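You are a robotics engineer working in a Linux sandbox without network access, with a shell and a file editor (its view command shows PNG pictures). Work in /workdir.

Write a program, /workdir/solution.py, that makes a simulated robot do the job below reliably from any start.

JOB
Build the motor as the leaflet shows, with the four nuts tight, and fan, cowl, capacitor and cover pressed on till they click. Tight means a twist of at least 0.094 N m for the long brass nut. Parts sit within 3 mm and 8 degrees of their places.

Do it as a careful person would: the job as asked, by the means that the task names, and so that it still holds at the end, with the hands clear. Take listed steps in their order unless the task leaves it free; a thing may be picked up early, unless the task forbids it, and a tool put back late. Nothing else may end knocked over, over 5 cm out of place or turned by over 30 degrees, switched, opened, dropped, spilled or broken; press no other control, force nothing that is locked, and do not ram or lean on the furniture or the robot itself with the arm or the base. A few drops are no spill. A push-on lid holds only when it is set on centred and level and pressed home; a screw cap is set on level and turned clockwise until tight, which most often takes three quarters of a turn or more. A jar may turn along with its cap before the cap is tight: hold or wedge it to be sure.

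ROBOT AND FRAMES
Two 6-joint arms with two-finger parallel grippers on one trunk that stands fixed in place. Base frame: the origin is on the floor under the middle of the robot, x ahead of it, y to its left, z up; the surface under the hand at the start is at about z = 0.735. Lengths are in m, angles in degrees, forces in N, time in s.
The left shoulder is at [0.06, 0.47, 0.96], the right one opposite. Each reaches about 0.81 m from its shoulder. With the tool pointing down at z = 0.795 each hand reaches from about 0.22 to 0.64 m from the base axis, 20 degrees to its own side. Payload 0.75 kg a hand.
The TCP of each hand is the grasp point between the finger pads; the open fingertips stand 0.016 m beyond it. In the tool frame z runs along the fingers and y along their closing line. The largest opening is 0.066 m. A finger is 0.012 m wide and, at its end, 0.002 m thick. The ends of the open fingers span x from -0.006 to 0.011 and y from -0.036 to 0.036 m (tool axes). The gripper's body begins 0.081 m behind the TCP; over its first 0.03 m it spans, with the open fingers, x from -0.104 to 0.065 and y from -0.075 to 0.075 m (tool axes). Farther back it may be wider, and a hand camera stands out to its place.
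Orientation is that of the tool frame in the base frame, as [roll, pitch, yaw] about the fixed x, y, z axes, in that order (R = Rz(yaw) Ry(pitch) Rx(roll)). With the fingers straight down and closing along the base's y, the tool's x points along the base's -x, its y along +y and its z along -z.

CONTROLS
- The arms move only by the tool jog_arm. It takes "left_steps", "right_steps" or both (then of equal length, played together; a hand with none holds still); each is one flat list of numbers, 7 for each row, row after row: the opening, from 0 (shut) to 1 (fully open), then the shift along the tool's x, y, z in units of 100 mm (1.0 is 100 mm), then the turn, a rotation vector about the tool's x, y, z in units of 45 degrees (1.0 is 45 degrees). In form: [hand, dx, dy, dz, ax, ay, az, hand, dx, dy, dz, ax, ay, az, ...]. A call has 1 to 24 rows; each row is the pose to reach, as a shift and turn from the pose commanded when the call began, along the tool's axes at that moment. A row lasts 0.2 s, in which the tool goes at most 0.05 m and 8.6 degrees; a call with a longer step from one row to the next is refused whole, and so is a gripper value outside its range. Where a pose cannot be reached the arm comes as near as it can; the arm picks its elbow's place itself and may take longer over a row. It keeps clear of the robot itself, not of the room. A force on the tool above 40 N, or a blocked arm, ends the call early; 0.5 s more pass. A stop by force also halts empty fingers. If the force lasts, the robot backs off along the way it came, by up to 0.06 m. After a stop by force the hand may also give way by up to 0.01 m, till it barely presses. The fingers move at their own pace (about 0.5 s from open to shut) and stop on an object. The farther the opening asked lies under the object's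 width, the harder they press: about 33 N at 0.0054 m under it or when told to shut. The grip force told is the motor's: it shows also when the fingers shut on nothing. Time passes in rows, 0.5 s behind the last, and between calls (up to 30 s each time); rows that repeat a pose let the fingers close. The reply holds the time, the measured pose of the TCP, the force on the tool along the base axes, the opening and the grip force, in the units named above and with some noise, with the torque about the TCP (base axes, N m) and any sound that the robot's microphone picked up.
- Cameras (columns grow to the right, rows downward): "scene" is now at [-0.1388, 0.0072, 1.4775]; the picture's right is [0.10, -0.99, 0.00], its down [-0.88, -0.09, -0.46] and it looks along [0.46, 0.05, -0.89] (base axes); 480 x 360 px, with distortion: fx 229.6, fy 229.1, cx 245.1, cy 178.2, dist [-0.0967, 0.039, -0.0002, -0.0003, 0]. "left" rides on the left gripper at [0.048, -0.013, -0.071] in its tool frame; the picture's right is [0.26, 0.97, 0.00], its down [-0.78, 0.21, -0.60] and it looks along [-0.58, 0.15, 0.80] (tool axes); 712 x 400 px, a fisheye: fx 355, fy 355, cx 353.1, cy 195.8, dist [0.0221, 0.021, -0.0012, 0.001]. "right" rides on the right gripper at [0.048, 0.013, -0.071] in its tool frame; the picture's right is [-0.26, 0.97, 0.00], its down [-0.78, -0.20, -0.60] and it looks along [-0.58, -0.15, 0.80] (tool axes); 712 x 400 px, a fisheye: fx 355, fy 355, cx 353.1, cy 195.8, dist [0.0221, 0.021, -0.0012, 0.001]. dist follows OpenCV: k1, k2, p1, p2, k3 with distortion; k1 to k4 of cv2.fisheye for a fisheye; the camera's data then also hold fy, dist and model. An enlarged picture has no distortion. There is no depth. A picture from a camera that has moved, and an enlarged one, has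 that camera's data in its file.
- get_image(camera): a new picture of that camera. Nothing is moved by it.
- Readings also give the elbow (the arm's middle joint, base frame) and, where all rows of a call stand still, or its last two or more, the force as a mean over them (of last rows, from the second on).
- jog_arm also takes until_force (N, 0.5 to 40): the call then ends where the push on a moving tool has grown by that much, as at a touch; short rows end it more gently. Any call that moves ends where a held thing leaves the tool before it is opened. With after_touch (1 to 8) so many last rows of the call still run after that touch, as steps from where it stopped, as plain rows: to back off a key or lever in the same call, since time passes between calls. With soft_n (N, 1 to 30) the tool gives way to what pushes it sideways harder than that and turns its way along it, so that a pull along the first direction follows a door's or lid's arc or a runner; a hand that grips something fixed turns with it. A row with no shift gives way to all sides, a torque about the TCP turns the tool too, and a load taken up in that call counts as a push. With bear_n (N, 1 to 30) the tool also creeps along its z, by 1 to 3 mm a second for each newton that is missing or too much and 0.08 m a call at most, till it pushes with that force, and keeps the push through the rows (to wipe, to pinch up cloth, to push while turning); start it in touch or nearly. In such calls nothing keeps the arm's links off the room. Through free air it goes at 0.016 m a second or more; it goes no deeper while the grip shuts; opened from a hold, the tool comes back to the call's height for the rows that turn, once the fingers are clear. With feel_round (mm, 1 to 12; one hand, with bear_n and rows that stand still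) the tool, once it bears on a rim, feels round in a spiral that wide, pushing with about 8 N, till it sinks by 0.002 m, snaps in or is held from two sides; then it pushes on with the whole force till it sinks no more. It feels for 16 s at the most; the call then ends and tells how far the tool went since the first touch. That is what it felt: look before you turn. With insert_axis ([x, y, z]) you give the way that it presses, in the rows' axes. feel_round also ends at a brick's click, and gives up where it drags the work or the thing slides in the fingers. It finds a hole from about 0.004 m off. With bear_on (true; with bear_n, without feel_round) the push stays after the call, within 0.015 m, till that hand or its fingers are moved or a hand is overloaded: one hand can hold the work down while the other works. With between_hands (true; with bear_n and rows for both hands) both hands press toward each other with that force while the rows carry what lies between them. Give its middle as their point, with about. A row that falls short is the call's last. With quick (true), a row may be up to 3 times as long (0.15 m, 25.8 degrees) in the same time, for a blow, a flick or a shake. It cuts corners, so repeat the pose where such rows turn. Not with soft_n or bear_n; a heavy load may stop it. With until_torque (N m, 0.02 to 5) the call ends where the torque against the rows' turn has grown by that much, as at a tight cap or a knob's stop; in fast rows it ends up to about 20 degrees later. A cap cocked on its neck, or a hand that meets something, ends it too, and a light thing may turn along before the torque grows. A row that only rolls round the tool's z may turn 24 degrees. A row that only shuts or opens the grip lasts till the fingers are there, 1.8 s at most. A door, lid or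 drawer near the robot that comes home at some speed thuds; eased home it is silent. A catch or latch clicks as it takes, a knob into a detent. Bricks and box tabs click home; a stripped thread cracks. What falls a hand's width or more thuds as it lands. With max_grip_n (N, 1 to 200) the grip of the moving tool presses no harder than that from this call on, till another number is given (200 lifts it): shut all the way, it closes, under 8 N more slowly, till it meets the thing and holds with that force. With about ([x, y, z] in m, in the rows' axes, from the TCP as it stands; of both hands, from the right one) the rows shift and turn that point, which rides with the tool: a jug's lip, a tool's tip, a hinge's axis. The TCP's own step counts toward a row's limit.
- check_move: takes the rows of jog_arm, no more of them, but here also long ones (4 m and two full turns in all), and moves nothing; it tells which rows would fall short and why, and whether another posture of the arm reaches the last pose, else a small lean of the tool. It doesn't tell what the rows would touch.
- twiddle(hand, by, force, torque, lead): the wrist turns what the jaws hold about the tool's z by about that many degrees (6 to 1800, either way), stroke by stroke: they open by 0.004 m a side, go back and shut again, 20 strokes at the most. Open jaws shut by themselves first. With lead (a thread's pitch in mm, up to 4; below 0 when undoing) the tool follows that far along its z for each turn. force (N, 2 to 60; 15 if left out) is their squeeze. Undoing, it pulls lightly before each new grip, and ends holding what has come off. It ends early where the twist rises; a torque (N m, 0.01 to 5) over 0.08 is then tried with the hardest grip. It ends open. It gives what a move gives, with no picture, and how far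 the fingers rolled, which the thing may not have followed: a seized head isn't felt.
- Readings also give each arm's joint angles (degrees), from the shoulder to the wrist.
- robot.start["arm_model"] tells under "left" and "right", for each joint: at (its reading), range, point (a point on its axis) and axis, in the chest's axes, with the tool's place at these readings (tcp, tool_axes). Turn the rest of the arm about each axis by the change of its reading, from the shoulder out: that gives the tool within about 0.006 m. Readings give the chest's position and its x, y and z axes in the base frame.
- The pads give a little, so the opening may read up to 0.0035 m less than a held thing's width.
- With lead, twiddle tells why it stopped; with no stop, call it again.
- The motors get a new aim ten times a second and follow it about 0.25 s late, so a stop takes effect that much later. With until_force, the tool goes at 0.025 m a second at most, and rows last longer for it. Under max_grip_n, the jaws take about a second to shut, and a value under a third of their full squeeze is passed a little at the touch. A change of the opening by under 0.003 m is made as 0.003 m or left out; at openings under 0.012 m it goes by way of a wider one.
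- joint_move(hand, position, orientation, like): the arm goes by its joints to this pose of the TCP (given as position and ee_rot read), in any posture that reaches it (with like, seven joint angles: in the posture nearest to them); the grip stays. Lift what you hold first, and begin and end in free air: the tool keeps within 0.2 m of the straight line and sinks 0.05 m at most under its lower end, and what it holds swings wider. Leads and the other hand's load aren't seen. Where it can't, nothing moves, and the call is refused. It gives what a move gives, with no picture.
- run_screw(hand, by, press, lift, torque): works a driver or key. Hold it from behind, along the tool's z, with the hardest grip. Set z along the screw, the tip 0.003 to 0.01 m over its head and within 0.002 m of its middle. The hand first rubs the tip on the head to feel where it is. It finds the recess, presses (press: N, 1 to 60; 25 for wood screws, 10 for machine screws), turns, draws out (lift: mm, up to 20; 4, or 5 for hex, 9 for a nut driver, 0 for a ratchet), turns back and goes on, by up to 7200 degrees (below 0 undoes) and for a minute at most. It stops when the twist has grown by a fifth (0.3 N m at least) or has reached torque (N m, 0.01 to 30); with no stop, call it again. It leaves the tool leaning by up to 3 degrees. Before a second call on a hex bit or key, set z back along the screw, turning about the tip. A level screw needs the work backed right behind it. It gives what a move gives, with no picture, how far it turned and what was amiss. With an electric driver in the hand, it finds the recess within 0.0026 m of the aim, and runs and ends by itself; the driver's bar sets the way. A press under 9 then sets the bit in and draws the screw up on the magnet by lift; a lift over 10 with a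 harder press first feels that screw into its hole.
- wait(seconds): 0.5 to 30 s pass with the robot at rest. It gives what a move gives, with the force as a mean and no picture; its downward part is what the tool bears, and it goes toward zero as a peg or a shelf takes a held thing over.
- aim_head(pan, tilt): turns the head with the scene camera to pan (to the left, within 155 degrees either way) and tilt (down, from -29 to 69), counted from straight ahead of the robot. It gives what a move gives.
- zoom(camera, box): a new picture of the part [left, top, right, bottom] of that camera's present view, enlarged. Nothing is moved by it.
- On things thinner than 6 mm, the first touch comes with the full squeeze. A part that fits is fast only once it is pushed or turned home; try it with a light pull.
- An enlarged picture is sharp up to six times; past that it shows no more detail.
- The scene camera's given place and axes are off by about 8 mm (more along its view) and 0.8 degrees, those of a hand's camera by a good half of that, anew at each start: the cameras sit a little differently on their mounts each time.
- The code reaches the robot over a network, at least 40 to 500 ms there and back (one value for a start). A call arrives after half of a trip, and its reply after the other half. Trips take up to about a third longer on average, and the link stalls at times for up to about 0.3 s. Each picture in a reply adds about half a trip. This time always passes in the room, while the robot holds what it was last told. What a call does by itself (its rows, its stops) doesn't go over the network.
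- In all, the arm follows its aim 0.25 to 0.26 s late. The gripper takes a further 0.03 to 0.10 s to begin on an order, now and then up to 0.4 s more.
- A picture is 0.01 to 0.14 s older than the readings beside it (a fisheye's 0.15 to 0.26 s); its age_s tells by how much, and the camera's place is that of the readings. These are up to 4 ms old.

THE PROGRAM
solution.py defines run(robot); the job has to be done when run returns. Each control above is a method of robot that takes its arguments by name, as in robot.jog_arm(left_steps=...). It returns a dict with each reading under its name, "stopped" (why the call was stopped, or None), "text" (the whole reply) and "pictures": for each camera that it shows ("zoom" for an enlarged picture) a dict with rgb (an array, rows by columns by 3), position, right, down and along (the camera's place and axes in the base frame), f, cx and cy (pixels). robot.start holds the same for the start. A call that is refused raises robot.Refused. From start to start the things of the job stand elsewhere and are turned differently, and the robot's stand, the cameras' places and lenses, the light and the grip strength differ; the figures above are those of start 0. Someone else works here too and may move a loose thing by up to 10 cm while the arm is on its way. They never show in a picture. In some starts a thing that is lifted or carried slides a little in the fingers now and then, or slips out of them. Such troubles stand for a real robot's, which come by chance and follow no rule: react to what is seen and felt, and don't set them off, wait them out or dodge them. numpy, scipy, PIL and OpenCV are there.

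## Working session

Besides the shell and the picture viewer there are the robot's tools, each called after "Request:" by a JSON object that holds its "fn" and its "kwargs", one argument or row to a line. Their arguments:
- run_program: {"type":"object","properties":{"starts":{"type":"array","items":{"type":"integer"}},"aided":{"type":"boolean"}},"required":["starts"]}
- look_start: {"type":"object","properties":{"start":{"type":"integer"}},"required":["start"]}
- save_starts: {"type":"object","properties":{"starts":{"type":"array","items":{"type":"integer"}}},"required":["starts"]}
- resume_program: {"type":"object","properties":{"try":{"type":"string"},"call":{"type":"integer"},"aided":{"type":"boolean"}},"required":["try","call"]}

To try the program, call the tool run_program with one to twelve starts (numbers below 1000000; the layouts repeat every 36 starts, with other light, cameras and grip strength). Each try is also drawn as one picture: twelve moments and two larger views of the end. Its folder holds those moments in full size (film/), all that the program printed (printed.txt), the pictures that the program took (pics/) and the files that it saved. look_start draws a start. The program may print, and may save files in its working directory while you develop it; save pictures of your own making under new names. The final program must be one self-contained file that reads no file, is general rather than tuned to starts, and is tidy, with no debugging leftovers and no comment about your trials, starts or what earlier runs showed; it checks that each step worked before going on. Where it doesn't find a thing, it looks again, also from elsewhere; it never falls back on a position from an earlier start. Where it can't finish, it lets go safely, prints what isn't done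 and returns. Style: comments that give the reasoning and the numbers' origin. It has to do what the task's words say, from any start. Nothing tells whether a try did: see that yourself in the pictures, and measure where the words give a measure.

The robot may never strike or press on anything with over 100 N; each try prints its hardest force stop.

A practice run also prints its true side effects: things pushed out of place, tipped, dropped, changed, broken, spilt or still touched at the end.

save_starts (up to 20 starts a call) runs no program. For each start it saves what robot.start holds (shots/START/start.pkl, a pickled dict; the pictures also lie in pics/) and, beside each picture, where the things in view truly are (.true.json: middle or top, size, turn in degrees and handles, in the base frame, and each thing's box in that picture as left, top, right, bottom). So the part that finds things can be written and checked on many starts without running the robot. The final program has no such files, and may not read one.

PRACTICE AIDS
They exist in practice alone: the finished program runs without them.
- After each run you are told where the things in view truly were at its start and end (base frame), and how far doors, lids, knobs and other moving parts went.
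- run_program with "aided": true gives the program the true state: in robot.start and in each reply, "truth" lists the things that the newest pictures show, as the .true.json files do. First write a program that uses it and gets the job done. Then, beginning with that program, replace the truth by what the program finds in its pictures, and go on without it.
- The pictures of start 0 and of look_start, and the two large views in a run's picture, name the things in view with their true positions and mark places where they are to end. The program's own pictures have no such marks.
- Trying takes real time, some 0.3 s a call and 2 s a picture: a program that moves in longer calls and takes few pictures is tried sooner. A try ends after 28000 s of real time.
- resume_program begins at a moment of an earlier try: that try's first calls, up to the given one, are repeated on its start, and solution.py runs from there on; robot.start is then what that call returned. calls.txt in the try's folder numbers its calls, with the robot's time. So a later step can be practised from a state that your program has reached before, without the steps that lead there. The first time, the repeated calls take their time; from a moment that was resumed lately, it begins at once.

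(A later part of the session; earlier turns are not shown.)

```bash
cd /workdir; sed -n 1,300p src/m5_plan.py
```

```text
# ---------------------------------------------------------------- room for the hand

FINGERTIP = np.array([3.6, 0, 16]) * MM  # midway between the fingers' ends, in the tool frame
# Joint ranges with a margin; the elbow and the wrist's pitch are kept off their straight, singular positions.
LIMITS = np.array([[-170, -95, 26, -165, 10, -165], [170, 70, 160, 165, 112, 165]]) * DEG


def within_limits(q):
    # With the hand rolled over, its housing meets the forearm some 32 degrees sooner.
    return q is not None and (q >= LIMITS[0]).all() and (q <= LIMITS[1]).all() and q[4] <= LIMITS[1, 4] + 32 * DEG * np.cos(q[5])


def box_points(low, high, spacing):
    axes = [np.linspace(a, b, 2 + int((b - a) / spacing)) for a, b in zip(low, high)]
    grid = np.stack(np.meshgrid(*axes, indexing="ij"), -1).reshape(-1, 3)
    return grid[((grid == low) | (grid == high)).any(1)] * MM


def finger_points():
    """Points on the finger at +y when shut: a wedge that grows toward the hand."""
    points = []
    for back in np.r_[0:20:2.5, 20:98:4]:
        grown = min(back, 68)
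        x0, x1, y0, y1 = min(-3, -1.25 - 0.39 * grown), max(10.5, 8.5 + 0.24 * grown), 0.099 * grown, 2.1 + 0.437 * grown
        xs, ys = np.linspace(x0, x1, 3 + int((x1 - x0) / 4)), np.linspace(y0, y1, 2 + int((y1 - y0) / 4))
        points += [(x, y, 16 - back) for x in xs for y in ys if x in (x0, x1) or y in (y0, y1)]
    return np.array(points) * MM


FINGER_POINTS = finger_points()
# Rail, camera and the housing opposite it, as the robot's description bounds them.
BODY_POINTS = np.vstack([box_points((-28, -75, -111), (28, 75, -81), 6), box_points((28, -23, -105), (65, 23, -68), 6),
                         box_points((-104, -24, -135), (-28, 24, -84), 10), box_points((-35, -35, -230), (35, 35, -111), 18)])


def hand_points(width):
    finger = FINGER_POINTS + [0, width / 2, 0]
    return np.vstack([finger, finger * [1, -1, 1], BODY_POINTS])


def floor_under(points, margin=3 * MM):
    on_tray = (points[..., :2] > np.array(TRAY[0]) * MM - margin) & (points[..., :2] < np.array(TRAY[1]) * MM + margin)
    return np.where(on_tray.all(-1), 0, TABLE)


class Bench:
    """What stands where."""

    def __init__(self, stand):
        self.parts = []
        self.base = np.eye(4)  # the motor base's pose; it creeps on the tray while it is worked on
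        self.ceiling = TABLE  # during a search, anything may stand anywhere up to this height
        # The robot's own platform overhangs the near edge (the robot keeps 15 mm off it); the leaflet stands behind.
        self.fixed = [(BASE, self.base), (FIXTURES, np.eye(4)), (Shape().prism(rectangle(300, 900, 0, (-107, 0)), 770, 848), stand),
                      (Shape().prism(rectangle(50, 500, 0, (50, 0)), -20, 400), pose([0.25, 0, 0], rot_y(12 * DEG)))]

    def solids(self, but=()):
        return [(BASE, self.base)] + [(p.kind.shape, p.pose) for p in self.parts if p not in but]

    def loose(self, kind=None):
        return [p for p in self.parts if not p.fitted and kind in (None, p.kind)]

    def missing(self, kind):
        return KIT[kind] - sum(part.kind is kind for part in self.parts)

    def motor(self, but=()):
        """The base with all that is fitted, as one shape in the bench frame."""
        shape = Shape().add(BASE, self.base)
        for part in self.parts:
            if part.fitted and part not in but:
                shape.add(part.kind.shape, part.pose)
        return shape

    def shift_motor(self, X):
        self.base[:] = X @ self.base
        for part in self.parts:
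            if part.fitted:
                part.pose = X @ part.pose

    def room(self, points, but=(), floor=True):
        """The least distance from points to anything on the bench; 30 mm stands for any more."""
        gap = min(30 * MM, (points[:, 2] - np.maximum(floor_under(points), self.ceiling)).min() if floor else np.inf)
        low = points[points[:, 2] < 0.2]
        for shape, T in self.fixed:
            gap = min(gap, shape.distance(apply(inverse(T), low), gap).min(initial=gap))
        for part in self.parts:
            if part not in but:
                near = low[np.linalg.norm(low - part.middle, axis=1) < part.kind.size + gap]
                if len(near):
                    gap = min(gap, part.kind.shape.distance(apply(inverse(part.pose), near), gap).min())
        return gap


# ---------------------------------------------------------------- choosing grasps

def azimuth(arm, point):
    way = point - apply(arm.geometry.foot, SHOULDER[arm.side])
    return np.arctan2(way[1], way[0])


def rest_joints(side):
    """The hand drawn back to its own side, above everything and out of the head camera's way."""
    return joints_for(side, pose(SHOULDER[side] + [0.28, 0, 0.10], tool_axes(0, 0)))


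def lies(T):
    return tilt_of(T) > 60 * DEG


class Grasp:
    """The tool's pose in a part's frame, with the pads' distance when shut on it and when open.

    `twist` turns the part's frame as it rests into its frame as it is held.
    """

    def __init__(self, kind, heading, lean, width, ahead, height, twist=np.eye(4), cost=0.0):
        R = tool_axes(heading, lean)
        if kind.flat:  # a leaning finger touches with its lower corner, so that little of it reaches below the grip
            self.pad = FINGERTIP + [4.4 * MM * min(1, lean / (25 * DEG)), 0, 0]
        else:  # square to a round part's axis, the fingertips have to pass its widest place
            self.pad = FINGERTIP - UP * (4 if width < 40 * MM else 1.5) * MM * np.clip((abs(np.sin(lean)) - 0.75) / 0.2, 0, 1)
        self.tool = pose(rot_z(heading) @ [ahead, 0, height] - R @ self.pad, R)
        self.heading, self.lean, self.width, self.height, self.twist, self.cost = heading, lean, width, height, twist, cost
        self.style = (lean, width, ahead, height)
        self.wide = min(Arm.JAWS, width + (6 if kind is FAN else 12) * MM)
        self.loose = min(Arm.JAWS, width + 5 * MM)


class Tamp(Grasp):
    """The fingertips, `width` apart, on a part's top. When they lean, they touch it with their lowest corners."""

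    def __init__(self, kind, lean, width):
        super().__init__(kind, 0, lean, width, 0, kind.height)
        self.pad = FINGERTIP + [6.5 * MM * min(1, lean / (8 * DEG)), 0, 0]
        self.tool[:3, 3] = kind.height * UP - self.tool[:3, :3] @ self.pad
        self.loose = width


def grasps(kind, T, makeshift):
    """The grasps that come at a part at T from above: the usual ones, or else makeshifts for a part in a bad place."""
    holds, heights, twists = kind.holds, [kind.grip], [np.eye(4)]
    leans = np.arange(0, 61 if tilt_of(T) < 5 * DEG else 91, 2.5 if makeshift else 5)
    if lies(T):
        leans = np.arange(-150, 151, 5 if makeshift else 10)
        if kind is not ROTOR:  # held near its middle, it does not swing
            heights = [0.65 * kind.height, 0.5 * kind.height][:1 + makeshift]
        if kind is NUT:  # it lies on a flat, so it is taken across the corners; and either end may be the top
            holds, twists = [(30, 14.9, 0)], [np.eye(4), pose([0, 0, kind.height], rot_x(np.pi))]
    elif kind is NUT and T[2, 3] < TABLE / 2 and makeshift:  # on the table it may stand close to the tray's edge
        heights = [15 * MM]
    elif T[2, 3] < 4 * MM:  # off its holder, a thin ring cannot be reached under
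        heights = [max(kind.grip, 0.4 * MM)]
    if makeshift and not lies(T):
        if kind in (COVER, NUT):  # the jaws square it up as they shut
            twists = [pose(R=rot_z(angle * DEG)) for angle in (-20, -10, 0, 10, 20)]
        elif not kind.fold or kind is SHIELD:  # friction holds it by a chord on the near side, up to 10 degrees off
            holds = [(None, width * np.cos(angle), -width / 2 * np.sin(angle)) for _, width, _ in holds for angle in np.array([0, 5, 10]) * DEG]
    for (heading, width, ahead), lean, twist in itertools.product(holds, leans * DEG, twists):
        for turn in (np.arange(0, 360, 7.5 if heading is None else 360 / kind.fold) + (heading or 0)) * DEG:
            up = T[2, :3] @ twist[:3, :3] @ tool_axes(turn, lean)
            if up[2] < -0.45 and abs(up[1]) < (0.15 if lies(T) else 0.45):
                cost = (max(np.arccos(min(-up[2], 1)), 0 if lies(T) else lean) / (30 * DEG)) ** 2
                cost += makeshift * (1 + (3 * abs(yaw_of(twist)) if twist[2, 2] > 0 else 0) + (30 * -ahead / width if heading is None else 0))
                yield from (Grasp(kind, turn, lean, width * MM, ahead * MM, height, twist, cost) for height in heights)


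def backed(T, by):
    return shifted(T, -by * T[:3, 2])


def strain(arm, poses):
    """How awkward the postures for these tool poses are; infinite if one cannot be reached."""
    worst = 0.0
    for T in poses:
        q = arm.geometry.joints(T)
        if not within_limits(q):
            return np.inf
        # The hand follows its command badly near the shoulder's stop, with a nearly straight elbow or wrist, and
        # with a much rolled forearm.
        _, shoulder, elbow, roll, pitch, spin = q / DEG
        worst = max(worst, max(0, shoulder - 67) / 2 + max(0, 52 - elbow) / 11 + max(0, 34 - elbow) / 6
                    + max(0, 30 - pitch) / 12 + (roll / 70) ** 2 + (spin / 160) ** 2)
    return worst


def can_lift(arm, q, weight):
    """The shoulder's motor is at its limit when gravity pulls the joint 2.5 degrees from its command."""
    return q is not None and (not weight or arm.sag(q, weight)[1] < 2.45 * DEG)


def crowding(gap, enough, least):
    return np.inf if gap < least else 6 * max(0, 1 - gap / enough) ** 2


LOOK_FROM = 45 * MM  # how far the open hand stands back from a part to look at it


def approach(bench, arm, part, T, grasp):
    """The cost of getting the open hand round a part to T, and whether it has to come straight down for that."""
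    hand = hand_points(grasp.wide)
    at_grasp = apply(T, hand)
    # The finger's points lie 2 mm outside its true corners, so they may seem to touch the floor.
    if ((at_grasp[:, 2] - floor_under(at_grasp)).min() < (-2 if part.kind.flat else 0.5 - 2.5 * np.sin(tilt_of(T))) * MM
            or part.kind.shape.distance(apply(grasp.tool, hand)).min() < 1.5 * MM):
        return np.inf, False

    def cramp(poses):
        return max(crowding(bench.room(apply(X, hand), [part], floor=False), 10 * MM, 2.5 * MM) + strain(arm, [X]) for X in poses)

    there = cramp([T, shifted(T, 15 * MM * UP)])
    if there == np.inf:
        return there, False
    return min((max(there, cramp([backed(T, LOOK_FROM / 2), backed(T, LOOK_FROM)])), False),
               (max(there, cramp([shifted(T, 30 * MM * UP)])) + 2.5, True))


def way_out(bench, arm, part, T, grasp):
    """The shortest level shift after which a part taken with the tool at T can be raised, or None.

    A heavy part far out has to be drawn nearer first, and one beside the robot's platform away from it.
    """
    points = np.vstack([hand_points(grasp.width)[::2], apply(inverse(grasp.tool), part.kind.hull)])

    def clear(shifts):
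        return all(bench.room(apply(shifted(T, shift), points), [part], floor=False) > 2 * MM for shift in shifts)

    for far in np.arange(0, 201, 20) * MM:
        for turn in np.array([180, 160, 200, 135, 225, 90, 270, 45, 315, 0] if far else [0]) * DEG:
            shift = rot_z(azimuth(arm, T[:3, 3]) + turn) @ [far, 0, 0]
            q = arm.geometry.joints(shifted(T, shift + 25 * MM * UP))
            if (within_limits(q) and can_lift(arm, q, part.kind.weight)
                    and clear(shift * gone / far + 15 * MM * UP for gone in np.arange(20 * MM, far + MM, 10 * MM))
                    and clear(shift + height * MM * UP for height in (40, 70, 100))):
                return shift
    return None


def place_crowding(bench, part, grasp, poses, rise):
    hand = hand_points(grasp.loose)
    gap = 30 * MM
    # The fingertips may end just above what the part sits on, so the test begins a little higher.
    for T, height in itertools.product(poses, np.linspace(3.5 * MM, rise, 2 + int(rise / (20 * MM)))):
        gap = min(gap, bench.room(apply(shifted(T, height * UP), hand), [part]))
        if gap < 1 * MM:
            break
    return crowding(gap, 5 * MM, 1 * MM)


class Goal:
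    """A place for a part on `site`, with the heights (mm) of its foot: clear of everything, first able to touch,
    where it is let go, and home.

    `within`: how well it has to be aimed. `caught`: once below this it cannot go astray. `slack`: how far above home
    it may stay. `fold`: the symmetry of the fit, as for a Kind. `tamps`: the openings with which fingertips can press
    on the part. `clicks`: it is a push fit. `onto`: the goal of a part that it goes over, and that may lean.
    """

    def __init__(self, site, kind, at, clear, entry, release, home, within=0.9, caught=None, slack=1.2, fold=0, tamps=(),
                 clicks=False, onto=None):
        self.site, self.kind, self.at, self.fold = site, kind, np.array(at) * MM, fold
        self.clear, self.entry, self.release, self.home = clear * MM, entry * MM, release * MM, home * MM
        self.within, self.caught, self.slack = within * MM, (caught or max(entry - 2.5, release + 2)) * MM, slack * MM
        self.tamps, self.clicks, self.onto = tamps, clicks, onto
        self.part, self.plan, self.stuck = None, None, False  # the part that has been let go here, and how

    def pose(self, z, R=np.eye(3)):
        return self.site @ set_down(self.kind, R, self.at, z)

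    def attitudes(self, grasp):
        """The ways in which the part may be turned here, each with a cost."""
        if self.fold and not isinstance(grasp, Tamp):
            return [(0.0, rot_z(yaw * DEG)) for yaw in np.arange(0, 360, 360 / self.fold)]
        return [(0.0, rot_z(yaw * DEG - grasp.heading)) for yaw in np.arange(0, 360, 7.5)]

    def prospect(self, R):
        """What is still to be done for a part that is left here."""
        return 0.0


class Spot(Goal):
    """A free place on the tray where a part is set down, to be taken up again with a better grip.

    `outlook` gives the cost of going on from a resting pose.
    """

    def __init__(self, kind, at, lying, outlook):
        super().__init__(np.eye(4), kind, at / MM, 25, 0, 0, 0)
        self.lying, self.outlook, self.known = lying, outlook, {}

    def attitudes(self, grasp):
        # Let go at up to 0.6 of the angle at which it would tip over, a part rocks back upright.
        most = min(0.6 * np.arctan(min(self.kind.radius, 30 * MM) / (self.kind.height / 2)), 30 * DEG) * (self.kind is not NUT)
        tips = [(0, np.pi / 2), (0, -np.pi / 2)] if self.lying else [(3 * share ** 2, share * most) for share in {0, 0.5, 1} if most or not share]
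        hinge = unit(grasp.tool[:3, 1] * [1, 1, 0])
        return [(cost, rot_z(yaw - grasp.heading) @ rot(hinge * tip)) for cost, tip in tips
                for yaw in np.arange(0, 360, 30 if self.lying else 15) * DEG]

    def rest(self, R):
        """The pose in which the part ends when let go in the attitude R."""
        return self.pose(0, on_side(self.kind, np.arctan2(R[1, 2], R[0, 2])) if self.lying else rot_z(yaw_of(R)))
```

```bash
cd /workdir; sed -n 300,560p src/m5_plan.py
```

```text
        return self.pose(0, on_side(self.kind, np.arctan2(R[1, 2], R[0, 2])) if self.lying else rot_z(yaw_of(R)))

    def prospect(self, R):
        key = round(np.arctan2(R[1, 2], R[0, 2]) / (30 * DEG)) % 12 if self.lying else 0
            self.known[key] = self.outlook(self.rest(R))


class Plan:
    """A way to move a part: it is taken (`from_above`, or along the fingers), drawn out by `drag` and left at `goal`
    in the attitude R."""

    def __init__(self, cost, part=None, goal=None, arm=None, grasp=None, R=None, from_above=False, drag=None):
        self.cost, self.part, self.goal, self.arm, self.grasp, self.R = cost, part, goal, arm, grasp, R
        self.from_above, self.drag = from_above, drag
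        self.turned = 0  # how many rows of a stroke the hand has turned a nut

    def __bool__(self):
        return bool(self.cost < np.inf)

    @property
    def pick(self):
        """The tool's pose as it takes the part."""
        return self.part.pose @ self.grasp.twist @ self.grasp.tool

    def tool(self, z, turn=0.0):
        """The tool's pose with the part at the height z, turned clockwise by `turn`."""
        return self.goal.pose(z, rot_z(-turn) @ self.R) @ self.grasp.tool


def cheapest(plans):
    return min(plans, key=lambda plan: plan.cost, default=Plan(np.inf))


def plan_placing(bench, arm, part, grasp, goal, heights=None, sweep=0.0):
    """The best way to have a part at a goal, given how it is held: at these heights, and turned by up to `sweep`."""
    options, heights = [], heights or [goal.release]
    for cost, R in goal.attitudes(grasp):
        there = [goal.pose(z, rot_z(-turn) @ R) @ grasp.tool for turn in sorted({0, sweep / 2, sweep}) for z in heights]
        above = goal.pose(goal.clear, R) @ grasp.tool
        cost += 2 * strain(arm, there + [above])
        if cost < np.inf:
            options.append((cost + 3 * (not can_lift(arm, arm.geometry.joints(above), part.kind.weight)), R, there))
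    best = Plan(np.inf)
    for cost, R, there in sorted(options, key=lambda option: option[0]):
        if cost >= best.cost:
            break
        cost += place_crowding(bench, part, grasp, there, goal.clear - heights[0])
        if cost < best.cost:
            best = cheapest([best, Plan(cost + goal.prospect(R), part, goal, arm, grasp, R)])
    return best


def plan_touch(bench, arms, goal, grasp_at, heights, sweep=0.0):
    """The best way to get at the part that has been left at a goal; `grasp_at` gives the grasp for a lean."""
    best = Plan(np.inf)
    for lean, arm in itertools.product(np.arange(0, 61, 5) * DEG, arms):
        cost = (lean / (30 * DEG)) ** 2
        if cost < best.cost:
            plan = plan_placing(bench, arm, goal.part, grasp_at(lean), goal, heights, sweep)
            plan.cost += cost
            best = cheapest([best, plan])
    return best


def plan_move(bench, arms, part, start, goal, makeshift=False):
    """The best way to take a part from the pose `start` to a goal in one go."""
    options, placings, best = [], {}, Plan(np.inf)
    for grasp in grasps(part.kind, start, makeshift):
        T = start @ grasp.twist @ grasp.tool
        options += [(grasp.cost + strain(arm, [T]), arm, grasp, T) for arm in arms]
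    for least, arm, grasp, T in sorted(options, key=lambda option: option[0]):
        # Grasps that differ only by a turn which the goal allows are set down alike.
        key = (arm, grasp.style, round(grasp.heading / DEG, 1) % (360 / goal.fold) if goal.fold else 0)
        if least + (placings[key].cost if key in placings else 0) >= best.cost:
            continue
        cost, from_above = approach(bench, arm, part, T, grasp)
        if cost + grasp.cost >= best.cost:
            continue
        if key not in placings:
            placings[key] = plan_placing(bench, arm, part, grasp, goal)
        placing = placings[key]
        cost += grasp.cost + placing.cost
        drag = way_out(bench, arm, part, T, grasp) if cost < best.cost else None
        if drag is not None:
            R = placing.R @ rot_z(placing.grasp.heading - grasp.heading)
            best = cheapest([best, Plan(cost + np.linalg.norm(drag) / (60 * MM), part, goal, arm, grasp, R, from_above, drag)])
    return best


def free_spots(bench, part, arms):
    """Places on the tray with room for a part and a leaning hand: the best near each arm, and the best for both."""
    grid = np.array([(x, y, 15) for x in range(-130, 121, 20) for y in range(-380, 381, 20)]) * MM
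    room = np.min([shape.distance(apply(inverse(T), grid), 0.2) for shape, T in bench.solids([part]) + bench.fixed[1:3]], axis=0)
    room = np.minimum(room, np.minimum(grid[:, :2] - np.array(TRAY[0]) * MM, np.array(TRAY[1]) * MM - grid[:, :2]).min(1) + 15 * MM)
    # A hand that points down is at ease about 0.42 m from its shoulder.
    unease = [((np.linalg.norm((grid - apply(arm.geometry.foot, SHOULDER[arm.side]))[:, :2], axis=1) - 0.42) / 0.1) ** 2 for arm in arms]
    tight = np.where(room > part.kind.size + 20 * MM, (np.maximum(0, part.kind.size + 70 * MM - room) / (20 * MM)) ** 2, np.inf)
    picks = {np.argmin(tight + cost) for cost in unease + [np.max(unease, axis=0)]}
    return [grid[k, :2] for k in picks if tight[k] < np.inf]


def plan_via_spot(bench, arms, part, goal, plan_to):
    """The best of the plans that `plan_to` gives for free spots, counting what then remains to reach the goal."""
    def onward(T):
        return 3 + (plan_move(bench, arms, part, T, goal).cost if goal else 0)

    def standing(at):
        return Spot(part.kind, at, False, onward)

    def lying(at):
        def outlook(T):
            cost = onward(T)
            return cost if cost < np.inf or not stands else 3 + plan_move(bench, arms, part, T, standing(at)).cost
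        return Spot(part.kind, at, True, outlook)

    spots, stands = free_spots(bench, part, arms), part.kind is not ROTOR  # the rotor cannot stand on its tip
    best = cheapest(plan_to(standing(at)) for at in spots if stands)
    for at in spots:
        if part.kind.lies and not best:
            best = plan_to(lying(at))
    return best


def plan_part(bench, arms, part, goal, good_enough):
    """The first move that brings a part to a goal: straight there if that is easy, else by way of a free spot."""
    best = Plan(np.inf)
    for makeshift in (False, True):
        def plan_to(target):
            return plan_move(bench, arms, part, part.pose, target, makeshift)

        if goal and best.cost > good_enough:
            best = cheapest([best, plan_to(goal)])
        if best.cost > good_enough:
            staged = plan_via_spot(bench, arms, part, goal, plan_to)
            best = staged if staged.cost < best.cost - 1 else best
        good_enough += 6
    return best


def plan_job(bench, arms, parts, goal):
    """The first move toward getting one of the parts to a goal, be it to clear a neighbour out of the way."""
    best = cheapest(plan_move(bench, arms, part, part.pose, goal) for part in parts)
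    for part in parts:
        if best.cost > 12:
            best = cheapest([best, plan_part(bench, arms, part, goal, 12)])
    for part, other in itertools.product(parts, bench.loose()):
        if not best and other is not part and np.linalg.norm(other.middle - part.middle) < 0.15:
            bench.parts.remove(other)
            helps = plan_part(bench, arms, part, goal, 30)
            bench.parts.append(other)
            if helps:
                best = plan_part(bench, arms, other, None, 12)
    return best


# ---------------------------------------------------------------- ways through the air

def drawn_in(arm, T):
    """Joint angles for T, or for the nearest pose toward the shoulder to which the arm can lift its load."""
    toward = rot_z(azimuth(arm, T[:3, 3])) @ [1, 0, 0]
    for back in np.arange(0, 200, 10) * MM:
        q = arm.geometry.joints(shifted(T, -back * toward))
        if can_lift(arm, q, arm.load.kind.weight if arm.load else 0) and q[2] > LIMITS[0, 2]:
            return q
    return None


def route(bench, arm, goal, points, but=()):
    """Joint angles to swing through, so that `points` (tool frame) get to `goal` well clear of everything."""
    start, tool = arm.q, arm.geometry.tool
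    ends = [apply(tool(q), points) for q in (start, goal)]
    ends_room = [bench.room(P, but) for P in ends]

    def spare(a, b):
        moved = np.linalg.norm(apply(tool(a), points) - apply(tool(b), points), axis=1).max()
        least = np.inf
        for q in np.linspace(a, b, 3 + int(moved / (12 * MM)))[1:-1]:
            P = apply(tool(q), points)
            # In a fast swing the hand strays by 15 mm; near the ends it is slow, and may be as near as the ends are.
            needed = min(15 * MM, *(room - 1 * MM + 0.15 * np.linalg.norm(P - end, axis=1).max() for room, end in zip(ends_room, ends)))
            least = min(least, bench.room(P, but) - needed)
            if least < -10 * MM:
                break
        return least

    def raised(q, lowest, height):
        return drawn_in(arm, shifted(tool(q), (height - lowest) * UP)) if height > lowest + 10 * MM else None

    lows = [P[:, 2].min() for P in ends]
    best = (-np.inf, None)
    for height in (0, 60 * MM, 110 * MM, 160 * MM, 200 * MM):
        vias = [raised(q, low, height) for q, low in zip((start, goal), lows)]
        path = [start] + [q for q in vias if q is not None] + [goal]
        room = min(spare(a, b) for a, b in zip(path, path[1:]))
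        if room >= 0:
            return path[1:]
        best = max(best, (room, path[1:]), key=lambda option: option[0])
    if best[0] < -6 * MM:
        raise Trouble(f"no clear way for the {arm.side} hand")
    return best[1]


# ---------------------------------------------------------------- places to look from

def arm_points(arm, q=None):
    """A thinned-out cloud of an arm's hand and forearm."""
    q = arm.q if q is None else q
    tool = arm.geometry.tool(q)
    wrist = apply(tool, [0, 0, -WRIST_TO_TCP])
    back = -rot_z(q[0]) @ rot_y(q[1] + q[2]) @ UP * FOREARM
    return np.vstack([apply(tool, hand_points(arm.JAWS)[::12]), wrist + np.linspace(0, 1, 12)[:, None] * back])


def apart(A, B):
    return np.sqrt(((A[:, None] - B) ** 2).sum(-1).min())


def viewpoint(bench, arm, part, blockers=(), keep_off=None, beside=None):
    """Joint angles from which the hand camera sees a part well, or None.

    `keep_off`: points to stay away from. `beside`: another eye, from whose line of sight this one is to differ.
    """
    middle, options, hand = part.middle, [], hand_points(arm.JAWS)[::2]
    toward = azimuth(arm, middle)
    blockers = [(shape, inverse(T)) for shape, T in [*bench.solids([part]), *blockers]]
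    for turn, steep, far in itertools.product(np.arange(-75, 76, 15) * DEG, np.arange(20, 71, 10) * DEG, (0.15, 0.19, 0.24, 0.31)):
        sight = rot_z(toward + turn) @ [np.sin(steep), 0, -np.cos(steep)]
        eye = middle - sight * (far + part.kind.size)
        postures = []
        for off_axis in np.array([18, 30, 42]) * DEG:  # the camera sees between the fingers from 5 to 60 degrees
            R = tool_axes(toward + turn, steep - off_axis)
            T = pose(eye - R @ arm.eye[:3, 3], R)
            postures.append((strain(arm, [T]), off_axis, T))
        cost, _, T = min(postures, key=lambda posture: posture[:2])
        if cost < np.inf:
            cost = 0.4 * cost + 8 * far + np.abs(arm.geometry.joints(T) - arm.q).max() / 4
            if beside is not None:
                cost += 4 * (sight @ unit(middle - beside)) ** 2
            options.append((cost, T, eye))
    best = (np.inf, None)
    for cost, T, eye in sorted(options, key=lambda option: option[0]):
        if cost >= best[0]:
            break
        local = apply(inverse(part.pose), eye)
        P = part.kind.shape.outline(local)[0]
        P = apply(part.pose, P[~part.kind.shape.hides(P, local, 0.1 * MM)])
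        hidden = np.any([shape.hides(apply(back, P), apply(back, eye), -0.5 * MM) for shape, back in blockers], axis=0)
        cost += 6 * hidden.mean()
        if cost < best[0] and bench.room(apply(T, hand)) > 20 * MM:
            q = arm.geometry.joints(T)
            if keep_off is None or apart(arm_points(arm, q), keep_off) > 55 * MM:
                best = (cost, q)
    return best[1]
```

```bash
cd /workdir; cat src/m6_find.py src/m7_setup.py
```

```text
# ---------------------------------------------------------------- finding loose parts

def spread(across, up, tilt, turn):
    return np.array([across * MM, across * MM, up * MM, tilt * DEG, tilt * DEG, turn * DEG])


def turns(kind, step):
    """Turns about its axis that cover all looks of a part, `step` metres apart at its rim."""
    period = 2 * np.pi / kind.fold if kind.fold else 0
    return np.linspace(0, period, 1 + int(period * kind.radius / step), endpoint=False)


def set_down(kind, R, at, level):
    """The pose in which a part, turned by R, has its middle over `at` and its lowest point at `level`."""
    middle = R @ kind.middle
    return pose([at[0] - middle[0], at[1] - middle[1], level - (kind.hull @ R[2]).min() * (R[2, 2] < 0.999)], R)


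def on_side(kind, heading):
    """Lying with its top toward `heading`; a hexagon lies on a flat."""
    return rot_z(heading) @ rot_y(np.pi / 2) @ rot_z(np.pi / 2)


def resting_poses(kind, view, pixel, reach, lying):
    """The ways in which a part seen within `reach` metres of a pixel may rest there."""
    attitudes = ([on_side(kind, a * DEG) for a in range(0, 180 if kind is NUT else 360, 10)] if lying
                 else [rot_z(a) for a in turns(kind, 4 * MM)])
    poses = []
    for level, margin in ((0, reach), (TABLE, -reach)):
        at = view.on_level(pixel, level + (kind.radius if lying else kind.height / 2))[0]
        if floor_under(at, margin) == level:
            poses += [set_down(kind, R, at, level) for R in attitudes]
    # A wide part that stands over the tray's edge tips outward till its rim meets the table.
    at = view.on_level(pixel, TABLE / 3 + kind.height / 2)[0]
    beyond = np.r_[at[:2] - np.array(TRAY[1]) * MM, np.array(TRAY[0]) * MM - at[:2]]
    if not lying and kind.radius > 20 * MM and -reach < beyond.max() < kind.size + reach:
        hinge = rot_z(beyond.argmax() * np.pi / 2) @ [0, 1, 0]
        for tilt, R in itertools.product(np.array([14, 22, 30]) * DEG, attitudes):
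            R = rot(hinge * tilt) @ R
            poses.append(set_down(kind, R, at, TABLE))
    return poses


def leans(T):
    return 5 * DEG < tilt_of(T) < 60 * DEG


def rests(kind, T):
    """Could a part stay at T: not in the tray, and not hanging beside it?"""
    hull = apply(T, kind.hull)
    if (hull[:, 2] - floor_under(hull, -3 * MM)).min() < (-6 if leans(T) else -3) * MM:
        return False
    return hull[:, 2].min() < TABLE + 4 * MM or floor_under(apply(T, kind.middle), 4 * MM) == 0


def slid_to_table(view, kind, T):
    sight = T[:3, 3] - view.camera[:3, 3]
    return shifted(T, sight * (TABLE + 1 * MM - apply(T, kind.hull)[:, 2].min()) / sight[2])


def doubt_for(kind, T, doubt):
    """A round part's turn about its own axis cannot be seen, so a fit has to leave it alone."""
    return doubt if kind.fold or lies(T) else np.r_[doubt[:5], 1e-4]


def refine(view, kind, T, reaches):
    """Fit a resting part to one view: only a leaning one may change its tilt and height."""
    return fit([(view, kind.shape)], T, doubt_for(kind, T, spread(4, 3, 6, 8) if leans(T) else spread(4, 0.3, 0.4, 8)), reaches)


def likeness(view, kind, wood):
    """0 to 1 for each pixel: has it the colour of this kind of part?"""
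    light = 2 * np.log(view.smooth(1.5)) - wood
    red, blue, tolerance, _ = kind.colour
    like = np.exp(-((light[..., 0] - light[..., 1] - red) ** 2 + (light[..., 2] - light[..., 1] - blue) ** 2) / (2 * tolerance ** 2))
    return like * (light[..., 1] < -0.5) if kind.colour is BLACK else like


def pixel_grid(view, step=4):
    height, width = view.rgb.shape[:2]
    return np.stack(np.meshgrid(np.arange(step // 2, width, step), np.arange(step // 2, height, step)), -1)


def judge(view, kind, T, wood):
    """0 to 1: how well a view bears out the edges and the colour of a part at T."""
    P, uv, normal = view.outline(kind.shape, T)
    eye = apply(inverse(T), view.camera[:3, 3])
    if not rests(kind, T) or len(P) < 0.3 * (~kind.shape.hides(kind.shape.outline(eye)[0], eye, 0.1 * MM)).sum():
        return 0.0
    scale = view.pixels_per_metre(P.mean(0))
    pixels = np.random.default_rng(0).uniform(uv.min(0) - 8 * MM * scale, uv.max(0) + 8 * MM * scale, (800, 2))
    pixels = pixels[view.contains(pixels) & ~view.blocked(view.on_level(pixels, P[:, 2].mean()))]
    behind, like = apply(inverse(T), view.on_level(pixels, 2 * TABLE)), sample(likeness(view, kind, wood), pixels)
    inside, around = kind.shape.hides(behind, eye, 0.3 * MM), ~kind.shape.hides(behind, eye, -2.5 * MM)
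    # The colour has to end where the part ends: the leaflet, too, is grey and full of edges.
    contrast = like[inside].sum() / max(inside.sum(), 1) - 2 * np.percentile(np.r_[like[around], 0], 70)
    return view.edge_fit(uv, normal, 1.0).mean() * np.clip(contrast / kind.colour[3], 0, 1)


def slide(view, kind, guesses, reach, grain):
    """The guessed poses, each slid to where it fits a view best; the best first."""
    slid = [seek(view, kind.shape, [T], reach, grain) for T in guesses]
    return [T for T, _ in sorted(slid, key=lambda found: -found[1])]


def examine(view, kind, guesses, reach, wood):
    """The pose near the guessed ones that a view bears out best, as its score and the pose."""
    slid = [T for T in slide(view, kind, guesses, reach, np.clip(kind.size / 15, 0.7 * MM, 2 * MM)) if leans(T) or rests(kind, T)]
    fitted = [refine(view, kind, T, np.array([2.5, 2, 1.5, 1, 1]) * MM)[0] for T in slid[:6]]
    fitted = [slid_to_table(view, kind, T) if leans(T) else T for T in fitted]
    return max([(judge(view, kind, T, wood), T) for T in fitted], key=lambda found: found[0], default=(0, None))


class Search:
    """A search for the parts whose places are unknown, in views of one camera. Those that are found join the bench."""

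    def __init__(self, bench, views):
        self.bench, self.views = bench, views
        self.floors, self.free, wood, anything = [], [], [], []
        for view in views:
            view.blockers += bench.solids() + bench.fixed[1:]
            grid = pixel_grid(view).reshape(-1, 2)
            floor = view.on_level(grid, 0)
            self.floors.append(floor)
            self.free.append(~view.blocked(floor, -2.5 * MM) & (floor_under(floor, 0.14) == 0) & (floor[:, 0] > TABLE_FRONT))
            view.blockers.append((TRAY_SHAPE, np.eye(4)))
            anything.append(view.tone[grid[:, 1], grid[:, 0]])
            wood.append(anything[-1][self.free[-1] & (floor_under(floor) == 0)])
        self.wood = 2 * np.log(np.median(np.vstack(wood if sum(map(len, wood)) > 30 else anything), axis=0))

    def seeds(self, kind):
        """The best-seen patches of the kind's colour, as views and pixels."""
        found = []
        for view, floor, clear in zip(self.views, self.floors, self.free):
            grid = pixel_grid(view)
            if clear.any():
                radius = min(kind.size, 1.3 * kind.radius) * view.pixels_per_metre(np.median(floor[clear], axis=0)) / 4
                like = likeness(view, kind, self.wood)[grid[..., 1], grid[..., 0]] * clear.reshape(grid.shape[:2])
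                mass = cv2.GaussianBlur(like.astype(np.float32), (0, 0), 0.6 * radius, borderType=cv2.BORDER_CONSTANT)
                mass -= cv2.GaussianBlur(like.astype(np.float32), (0, 0), 2 * radius)
                for row, column in np.argwhere((mass == cv2.dilate(mass, np.ones((5, 5)))) & (mass > kind.colour[3] / 5)):
                    aside = np.abs(grid[row, column] / view.rgb.shape[1::-1] - 0.5).max()
                    found.append((mass[row, column] * (1 - aside), view, grid[row, column]))
        kept = []
        for _, view, pixel in sorted(found, key=lambda seed: -seed[0]):
            at = view.on_level(pixel, kind.height / 2)[0]
            if all(np.linalg.norm(at - other) > max(kind.size, 15 * MM) for *_, other in kept):
                kept.append((view, pixel, at))
        return [seed[:2] for seed in kept[:self.bench.missing(kind) + 5]]

    def at_seed(self, kind, view, pixel):
        reach = max(9 * MM, 0.6 * kind.size)
        found = examine(view, kind, resting_poses(kind, view, pixel, reach, False), reach, self.wood)
        if kind.lies and found[0] < 0.55:
            score, T = examine(view, kind, resting_poses(kind, view, pixel, reach, True), reach, self.wood)
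            found = (score - 0.05, T) if score - 0.05 > found[0] else found
        return found

    def confirm(self, part):
        """The score of a part where it is believed to be; its pose changes only if that is clearly off."""
        score, T = max([examine(view, part.kind, [part.pose], 5 * MM, self.wood) for view in self.views
                        if view.contains(view.project(part.middle))[0]], key=lambda found: found[0], default=(0, None))
        if score > 0.25 and np.linalg.norm(apply(T, part.kind.middle) - part.middle) > 3 * MM:
            part.pose = T
        return score

    def admit(self, part):
        if self.bench.missing(part.kind) and self.bench.room(part.middle[None], floor=False) > 0:
            self.bench.parts.append(part)
            back = inverse(part.pose)
            for view, floor, free in zip(self.views, self.floors, self.free):
                view.blockers.append((part.kind.shape, part.pose))
                free &= ~part.kind.shape.hides(apply(back, floor), apply(back, view.camera[:3, 3]), -2.5 * MM)

    def run(self, believed, enough):
        """Admit what scores `enough`, or a little less where it was believed to be; returns the doubtful finds."""
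        hints = []
        # Big parts come before small ones, as what has been found explains its patch of colour.
        for kind in KIT:
            for part in believed:
                if part.kind is kind:
                    part.score = self.confirm(part)
                    self.admit(part) if part.score > enough - 0.12 else hints.append(part)
            finds = [self.at_seed(kind, *seed) for seed in self.seeds(kind)] if self.bench.missing(kind) else []
            for score, T in sorted(finds, key=lambda found: -found[0]):
                if score > 0.15:
                    part = Part(kind, T)
                    part.score = score  # DEV
                    self.admit(part) if score > enough else hints.append(part)
        return hints
# ---------------------------------------------------------------- setting up

TRAY_HEIGHT = 0.735 - TABLE  # in the robot's frame, on a table as high as the robot's description says


class Head:
    """The head camera. It finds the motor base, and so its own place in the bench frame."""

    def __init__(self, link):
        self.link = link
        for pan, tilt, x, y in ((0, 52, 0.47, 0), (15, 50, 0.45, 0.2), (-15, 50, 0.45, -0.2), (0, 42, 0.6, 0)):
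            link.call("aim_head", pan=pan, tilt=tilt)
            link.call("wait", seconds=0.5)
            self.lens, self.to_bench = View(link.picture("scene")), np.eye(4)
            if self.find_motor(np.array([x, y, TRAY_HEIGHT])):
                return
        raise Trouble("the motor base is not in sight")

    def zoom(self, at, half):
        """An enlarged picture about a point, of `half` pixels of the plain picture to each side."""
        self.lens.camera = self.to_bench @ self.lens.given
        middle = np.clip(self.lens.project(at)[0], half, np.array(self.lens.rgb.shape[1::-1]) - half)
        view = View(self.link.picture("scene", [*(middle - half), *(middle + half)]))
        view.camera = self.to_bench @ view.given
        return view

    def views(self):
        """The tray and the table round it, in eight pictures that are enlarged as far as they stay sharp."""
        return [self.zoom(np.array([x, y, 10]) * MM, 40) for x in (-100, 110) for y in (-360, -120, 120, 360)]

    def find_motor(self, near):
        view = self.zoom(near, 62)
        guesses = [pose(near + [x, y, 0], rot_z(turn * DEG)) for x in (-0.07, 0.07) for y in (-0.12, 0, 0.12) for turn in (-4, 0, 4)]
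        T, _ = seek(view, BASE, guesses, 0.1, 2 * MM)
        T, _ = fit([(view, BASE)], T, spread(10, 3, 0.5, 3), np.array([4, 3, 2, 1.5, 1]) * MM)
        self.to_bench = inverse(T)
        # The tray is nine times as wide as the base, so it fixes the camera's errors much better.
        kit = Shape().add(BASE, np.eye(4)).add(TRAY_SHAPE, np.eye(4))
        for kind, at in NESTS:
            kit.add(kind.shape, pose(np.array(at) * MM))
        X, agree = fit([(view, kit) for view in self.views()], np.eye(4), spread(20, 20, 1.5, 2),
                       np.array([12, 8, 6, 4, 3, 2, 1.5, 1, 0.8]) * MM)
        print("head %.2f" % agree)  # DEV
        self.to_bench = inverse(T @ X)
        return agree > 0.55

    @property
    def stand(self):
        """The robot's base frame in the bench frame, to about 25 mm. Any tilt of the tray is the camera's own."""
        T, eye = inverse(self.to_bench), self.lens.given[:3, 3]
        level = rot(np.cross(T[:3, 2], UP))
        return inverse(pose(eye + level @ (T[:3, 3] - eye), rot_z(yaw_of(level @ T[:3, :3]))))


def fix_on_base(arm, view, doubt):
    """Improve the arm's geometry from a view of the motor base, which may lie `doubt` metres beside where it should."""
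    sight = unit(-view.camera[:3, 3])
    guesses = [pose(sight * depth * doubt, rot(sight * roll * doubt))
               for depth in (-0.3, 0, 0.3) for roll in np.linspace(-4, 4, 3 + 2 * int(doubt / (10 * MM)))]
    T, _ = seek(view, BASE, guesses, doubt, 2 * MM, level=False)
    T, agree = fit([(view, BASE)], T, np.repeat([30 * MM, 5 * DEG], 3), np.array([6, 5, 4, 3, 2, 1.5, 1, 0.7, 0.5]) * MM)
    print("cal", arm.side, round(agree, 2), d6(difference(T, np.eye(4))))  # DEV
    if agree > 0.68:
        arm.geometry.add_fix(view.q, inverse(T) @ view.tool)


def calibrate(arm, stand):
    """Measure how the camera sits on the hand; then look at the motor base from postures that differ in every joint."""
    rest = rest_joints(arm.side)
    if not arm.find_fingers():
        arm.swing(rest + [0, 0, 0, 0, -25 * DEG, 0], hold=2)  # before another background
        if not arm.find_fingers():
            raise Trouble(f"the {arm.side} hand's camera does not make out the fingers")
    arm.geometry = Geometry(arm.side, stand)
    toward, fixes = azimuth(arm, np.zeros(3)), arm.geometry.fixes
    for turn, lean, sight in ((0, 15, 38), (0, 38, 52), (-45, 25, 42), (45, 25, 42), (20, 0, 45), (-20, 8, 22),
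                              (30, 40, 52), (-30, 40, 52), (0, 0, 30), (0, 25, 45), (-15, 15, 35)):
        R = tool_axes(toward + turn * DEG, lean * DEG)
        # The fingertips stay 45 mm above the rods, and more while it is not known where they are. The camera sees
        # the flange at `sight` degrees from straight down.
        tip = (ROD_TOP + (45 if fixes else 70)) * MM * UP
        eye = tip + R @ (arm.eye[:3, 3] - FINGERTIP)
        back = rot_z(toward + turn * DEG) @ [-(eye[2] - FLANGE_TOP * MM) * np.tan(sight * DEG), 0, 0]
        T = pose(tip - R @ FINGERTIP + back - eye * [1, 1, 0], R)
        options = [arm.geometry.joints(shifted(T, rot_z(toward) @ [-nearer * MM, 0, 0])) for nearer in range(0, 90, 10)]
        options = [q for q in options if within_limits(q)]
        if options and len(fixes) < 6:
            arm.swing(options[0], hold=2)
            fix_on_base(arm, arm.look(50 * MM * UP, 0.25 if fixes else 0.32), (55, 20, 15, 10)[min(len(fixes), 3)] * MM)
    arm.swing(rest)
    if len(fixes) < 4:
        raise Trouble(f"the {arm.side} hand's camera does not make out the motor base")
```

```bash
cd /workdir; cat src/m8_look.py
```

```text
# ---------------------------------------------------------------- moving and looking about the bench

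FINE = np.array([2, 1.5, 1, 0.7, 0.5, 0.4]) * MM  # how far edges are sought, round by round
WIDE = np.r_[4 * MM, 3 * MM, FINE]
AREA = Kind("patch of the bench", Shape().ring(30, 0).ring(60, 0).ring(90, 0), None, 140, 0, 0, [])


def departure(kind, A, B):
    """How far apart a part's axis lies in two poses."""
    ends = np.outer([0, max(kind.height, kind.radius)], UP)
    return np.linalg.norm(apply(A, ends) - apply(B, ends), axis=1).max()


class Workshop:
    """Both arms and all cameras at the bench."""

    def __init__(self, robot):
        self.link = Link(robot)
        self.arms = [Arm(self.link, side) for side in ("left", "right")]
        for arm in self.arms:
            arm.jump(rest_joints(arm.side))
        self.head = Head(self.link)
        for arm in self.arms:
            calibrate(arm, self.head.stand)
        left, right = (apply(arm.geometry.foot, SHOULDER[arm.side]) for arm in self.arms)
        R = rot_z(np.arctan2(right[0] - left[0], left[1] - right[1]))
        self.bench = Bench(pose((left + right - R @ (SHOULDER["left"] + SHOULDER["right"])) / 2, R))
        self.sought = [Part(kind, pose(np.array(at) * MM)) for kind, at in NESTS]  # parts that may be at these places
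        self.doubted = set()  # kinds of part that were not where the head camera saw them
        self.looked_from = {}  # for patches of the bench, the eye's place at the last search there
        self.eyes = []  # the arms whose cameras have the work in view

    def other(self, arm):
        return self.arms[1] if arm is self.arms[0] else self.arms[0]

    def by_reach(self, point):
        return sorted(self.arms, key=lambda arm: np.linalg.norm(apply(arm.geometry.foot, SHOULDER[arm.side]) - point))

    @staticmethod
    def bulk(arm):
        """Points on a hand and its load, in the tool frame."""
        return np.vstack([hand_points(arm.width)] + ([apply(arm.held, arm.load.kind.hull)] if arm.load else []))

    def withdraw(self, arm, points):
        """Draw a hand out of a tight spot, slowly and straight: upward, or else along its fingers."""
        start, options = arm.tool, []

        def room(shift):
            return self.bench.room(apply(shifted(start, shift), points), [arm.load])

        if room(0) > 7 * MM:
            return
        for way in (UP, unit(UP - start[:3, 2]), -start[:3, 2]):
            rooms = [room(10 * MM * way)]
            while rooms[-1] < 12 * MM and len(rooms) < 15:
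                rooms.append(room(10 * MM * (len(rooms) + 1) * way))
            options.append((min(rooms), 10 * MM * len(rooms) * way))
            if min(rooms) > min(room(0), 2 * MM) - 1 * MM:
                break
        arm.glide(shifted(start, max(options, key=lambda option: option[0])[1]), 8 * MM)

    def shape_hand(self, arm, width):
        """Open or shut an empty hand, once there is room for that."""
        if abs(arm.opening * arm.JAWS - width) > 1 * MM:
            self.withdraw(arm, np.vstack([hand_points(w) for w in np.linspace(arm.width, width, 4)]))
            arm.set_jaws(width)

    def move(self, arm, q):
        self.eyes = [eye for eye in self.eyes if eye is not arm]
        self.withdraw(arm, self.bulk(arm))
        vias = route(self.bench, arm, q, self.bulk(arm), [arm.load])
        for via in vias:
            arm.swing(via, hold=2 * (via is vias[-1]))
        if arm.load:
            arm.load.pose = arm.tool @ arm.held

    def park(self, arm):
        rest = rest_joints(arm.side)
        if np.abs(arm.q - rest).max() > 6 * DEG:
            self.move(arm, rest)
        if not arm.in_step:
            arm.jump(rest)
        if not arm.load:
            self.shape_hand(arm, arm.JAWS)

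    def meets_other(self, arm, q):
        """Would the arm pass close by the other one on its way to the joint angles q?"""
        there = arm_points(self.other(arm))
        return min(apart(arm_points(arm, a), there) for a in np.linspace(arm.q, q, 8)[1:]) < 45 * MM

    def view(self, arm, at, size):
        view, other = arm.look(at, size), self.other(arm)
        view.blockers.append((hand_solids(other.width), other.tool))
        return view

    def survey(self):
        """Find the loose parts anew: with the head camera, then whatever that misses with the hands' cameras."""
        bench = self.bench
        for arm in self.arms:
            self.park(arm)
        placed = [part for part in bench.parts if part.fitted or any(part is arm.load for arm in self.arms)]
        believed = [part for part in bench.parts if part not in placed] + self.sought
        bench.parts = list(placed)
        hints = Search(bench, self.head.views()).run(believed, 0.45)
        doubtful = [part for part in bench.parts if part not in placed and part.kind in self.doubted]
        bench.parts = [part for part in bench.parts if part not in doubtful]
        areas = [Part(AREA, pose(np.array([x, y, 0]) * MM)) for y in (330, 110, -110, -330) for x in (-100, 80)]
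        lost = [part.middle for part in believed if bench.missing(part.kind) and part not in bench.parts]
        areas.sort(key=lambda area: min([np.linalg.norm(area.middle - middle) for middle in lost], default=0))
        targets = doubtful + hints + areas
        try:
            while targets and any(map(bench.missing, KIT)):
                bench.ceiling = max(kind.height for kind in KIT if bench.missing(kind))
                target = targets.pop(0)
                if target.kind is AREA:
                    targets[:0] = self.search_at(target)[:2]
                elif bench.missing(target.kind) and all(np.linalg.norm(target.middle - part.middle) > 8 * MM for part in bench.parts):
                    self.search_at(target)
        finally:
            bench.ceiling = TABLE
            self.sought = [part for part in believed if bench.missing(part.kind) and part not in bench.parts]
        print("survey: missing", [kind.name for kind in KIT if bench.missing(kind)], [(p.kind.name[:5], (p.pose[:3, 3] / MM).round().astype(int).tolist(), round(tilt_of(p.pose) / DEG)) for p in bench.loose()])  # DEV

    def search_at(self, target):
        """Look for missing parts about a target, from another side than the last time; returns the doubtful finds."""
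        patch = (target.kind, *np.round(target.middle[:2] / 0.05))
        for arm in self.by_reach(target.middle):
            q = None if arm.load else viewpoint(self.bench, arm, target, beside=self.looked_from.get(patch))
            if q is not None:
                self.park(self.other(arm))
                self.shape_hand(arm, arm.JAWS)
                self.move(arm, q)
                view = self.view(arm, target.middle, max(0.14, 2 * target.kind.size + 0.06))
                self.looked_from[patch] = view.camera[:3, 3]
                self.link.robot.note("view", camera=view.camera, tool=view.tool, width=arm.width, kind=target.kind.name, T=target.pose)  # DEV
                print("  search", target.kind.name, target.middle / MM)  # DEV
                return Search(self.bench, [view]).run([] if target.kind is AREA else [target], 0.4)
        return []

    def locate(self, arm, part):
        """Measure a loose part's pose from close by."""
        kind, before = part.kind, part.pose
        view = self.view(arm, part.middle, 2 * kind.size + 0.05)
        view.blockers += self.bench.solids([part]) + [(TRAY_SHAPE, np.eye(4))]
        self.link.robot.note("view", camera=view.camera, tool=view.tool, width=arm.width, kind=kind.name, T=before)  # DEV

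        def best_of(guesses, handicap):
            fitted = [refine(view, kind, T, WIDE[1:]) for T in slide(view, kind, guesses, 14 * MM, 0.7 * MM)[:4]]
            return max([(agree - handicap, T) for T, agree in fitted], key=lambda found: found[0], default=(0, before))

        found = [best_of([before @ pose(R=rot_z(a)) for a in ([0] if lies(before) else turns(kind, 2 * MM))], 0)]
        if found[0][0] < 0.72:  # it may rest in another way than was thought, or be propped on something
            pixel = view.project(part.middle)
            found += [best_of(resting_poses(kind, view, pixel, 14 * MM, lying), 0.08) for lying in {False, kind.lies}]
            T, agree = fit([(view, kind.shape)], found[0][1], doubt_for(kind, before, spread(4, 3, 8, 8)), WIDE)
            found.append((agree - 0.12, T))
        agree, T = max(found, key=lambda option: option[0])
        print("   locate", [round(a, 2) for a, _ in found], d6(difference(T, before)), "at", T[:3, 3] / MM, "tilt %.1f" % (tilt_of(T) / DEG))  # DEV
        self.link.robot.note("measure", cameras=[view.camera], kind=kind.name, T=T, agree=agree)  # DEV
        if agree < 0.42:
            self.doubted.add(kind)
            raise Trouble(f"the {kind.name} is not where it was")
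        part.pose = T

    def find_motor(self, view, doubt, reaches, but=()):
        """Where a view shows the motor against where it is thought to be, and the share of its edges that agree."""
        hands = view.blockers
        view.blockers = hands + [(part.kind.shape, part.pose) for part in self.bench.parts if not part.fitted or part in but]
        found = fit([(view, self.bench.motor(but))], np.eye(4), doubt, reaches)
        view.blockers = hands
        return found

    def track_motor(self, arm):
        view = self.view(arm, apply(self.bench.base, 60 * MM * UP), 0.22)
        X, agree = self.find_motor(view, spread(3, 0.3, 0.1, 2), WIDE)
        print("   track %.2f" % agree, d6(difference(X, np.eye(4))), "base", self.bench.base[:2, 3] / MM)  # DEV
        if agree > 0.55 and (np.linalg.norm(X[:2, 3]) > 0.8 * MM or abs(yaw_of(X)) > 0.5 * DEG):
            self.bench.shift_motor(pose(X[:3, 3] * [1, 1, 0], rot_z(yaw_of(X))))

    def watch(self, arm, part, poses):
        """Bring the free hand's camera to see a part from another side than the arm's own, clear of the arm at these poses."""
        other = self.other(arm)
        busy = np.vstack([arm_points(arm)] + [arm_points(arm, arm.geometry.joints(T)) for T in poses])
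        q = viewpoint(self.bench, other, part, [(hand_solids(arm.width), poses[0])], busy, (poses[0] @ arm.eye)[:3, 3])
        if q is None or self.meets_other(other, q):
            self.park(other)
        if q is not None and np.abs(q - other.q).max() > 4 * DEG:
            self.shape_hand(other, other.JAWS)
            self.move(other, q)
        self.eyes = [arm] if q is None else [arm, other]

    def gather_round(self, part):
        """Bring the cameras of both empty hands to a part on the motor."""
        for arm in self.by_reach(part.middle):
            q = viewpoint(self.bench, arm, part)
            if q is not None:
                self.park(self.other(arm))
                self.move(arm, q)
                self.track_motor(arm)
                return self.watch(arm, part, [arm.tool])
        raise Trouble(f"no hand can look at the {part.kind.name}")

    def views_of(self, part, eyes, at_motor=True):
        """Enlarged pictures of a part. At the motor, each camera's pose is corrected by what it shows of that."""
        views = [self.view(eye, part.middle, 2 * max(part.kind.size + 12 * MM, 32 * MM)) for eye in eyes]
        for view, eye in zip(views, eyes):
            self.link.robot.note("view", camera=view.camera, tool=view.tool, width=eye.width, kind=part.kind.name, T=part.pose)  # DEV
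            if at_motor:
                X, agree = self.find_motor(view, spread(0.6, 0.6, 0.12, 0.12), FINE[1:], [part])
                crept, better = self.find_motor(view, spread(2.5, 0.6, 0.12, 1), WIDE, [part])
                print("    align %.2f %.2f" % (agree, better), (apply(X, part.middle) - part.middle) / MM, (apply(crept, part.middle) - part.middle) / MM)  # DEV
                if max(agree, better - 0.06) > 0.5:
                    view.camera = inverse(crept if better - 0.06 > agree else X) @ view.camera
            view.blockers += self.bench.solids([part])
        return views

    def measure(self, part, views, doubt, guesses):
        """The pose that fits views best, of those near the guesses, and the share of the part's edges that agree.

        Parallel edges can mimic each other, so the pose that was expected gets the benefit of a small doubt.
        """
        kind, items = part.kind, [(view, part.kind.shape) for view in views]
        fits = [fit(items, T, doubt_for(kind, T, doubt), FINE) for T in guesses]
        T, agree = max(fits, key=lambda found: found[1] - min(0.06, 20 * departure(kind, found[0], part.pose)))
        print("   measure %.2f" % agree, d6(difference(T, part.pose)), "at", apply(inverse(self.bench.base), T[:3, 3]) / MM, "tilt %.1f" % (tilt_of(T) / DEG))  # DEV
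        self.link.robot.note("measure", cameras=[v.camera for v in views], kind=kind.name, T=T, agree=agree)  # DEV
        return T, agree
```

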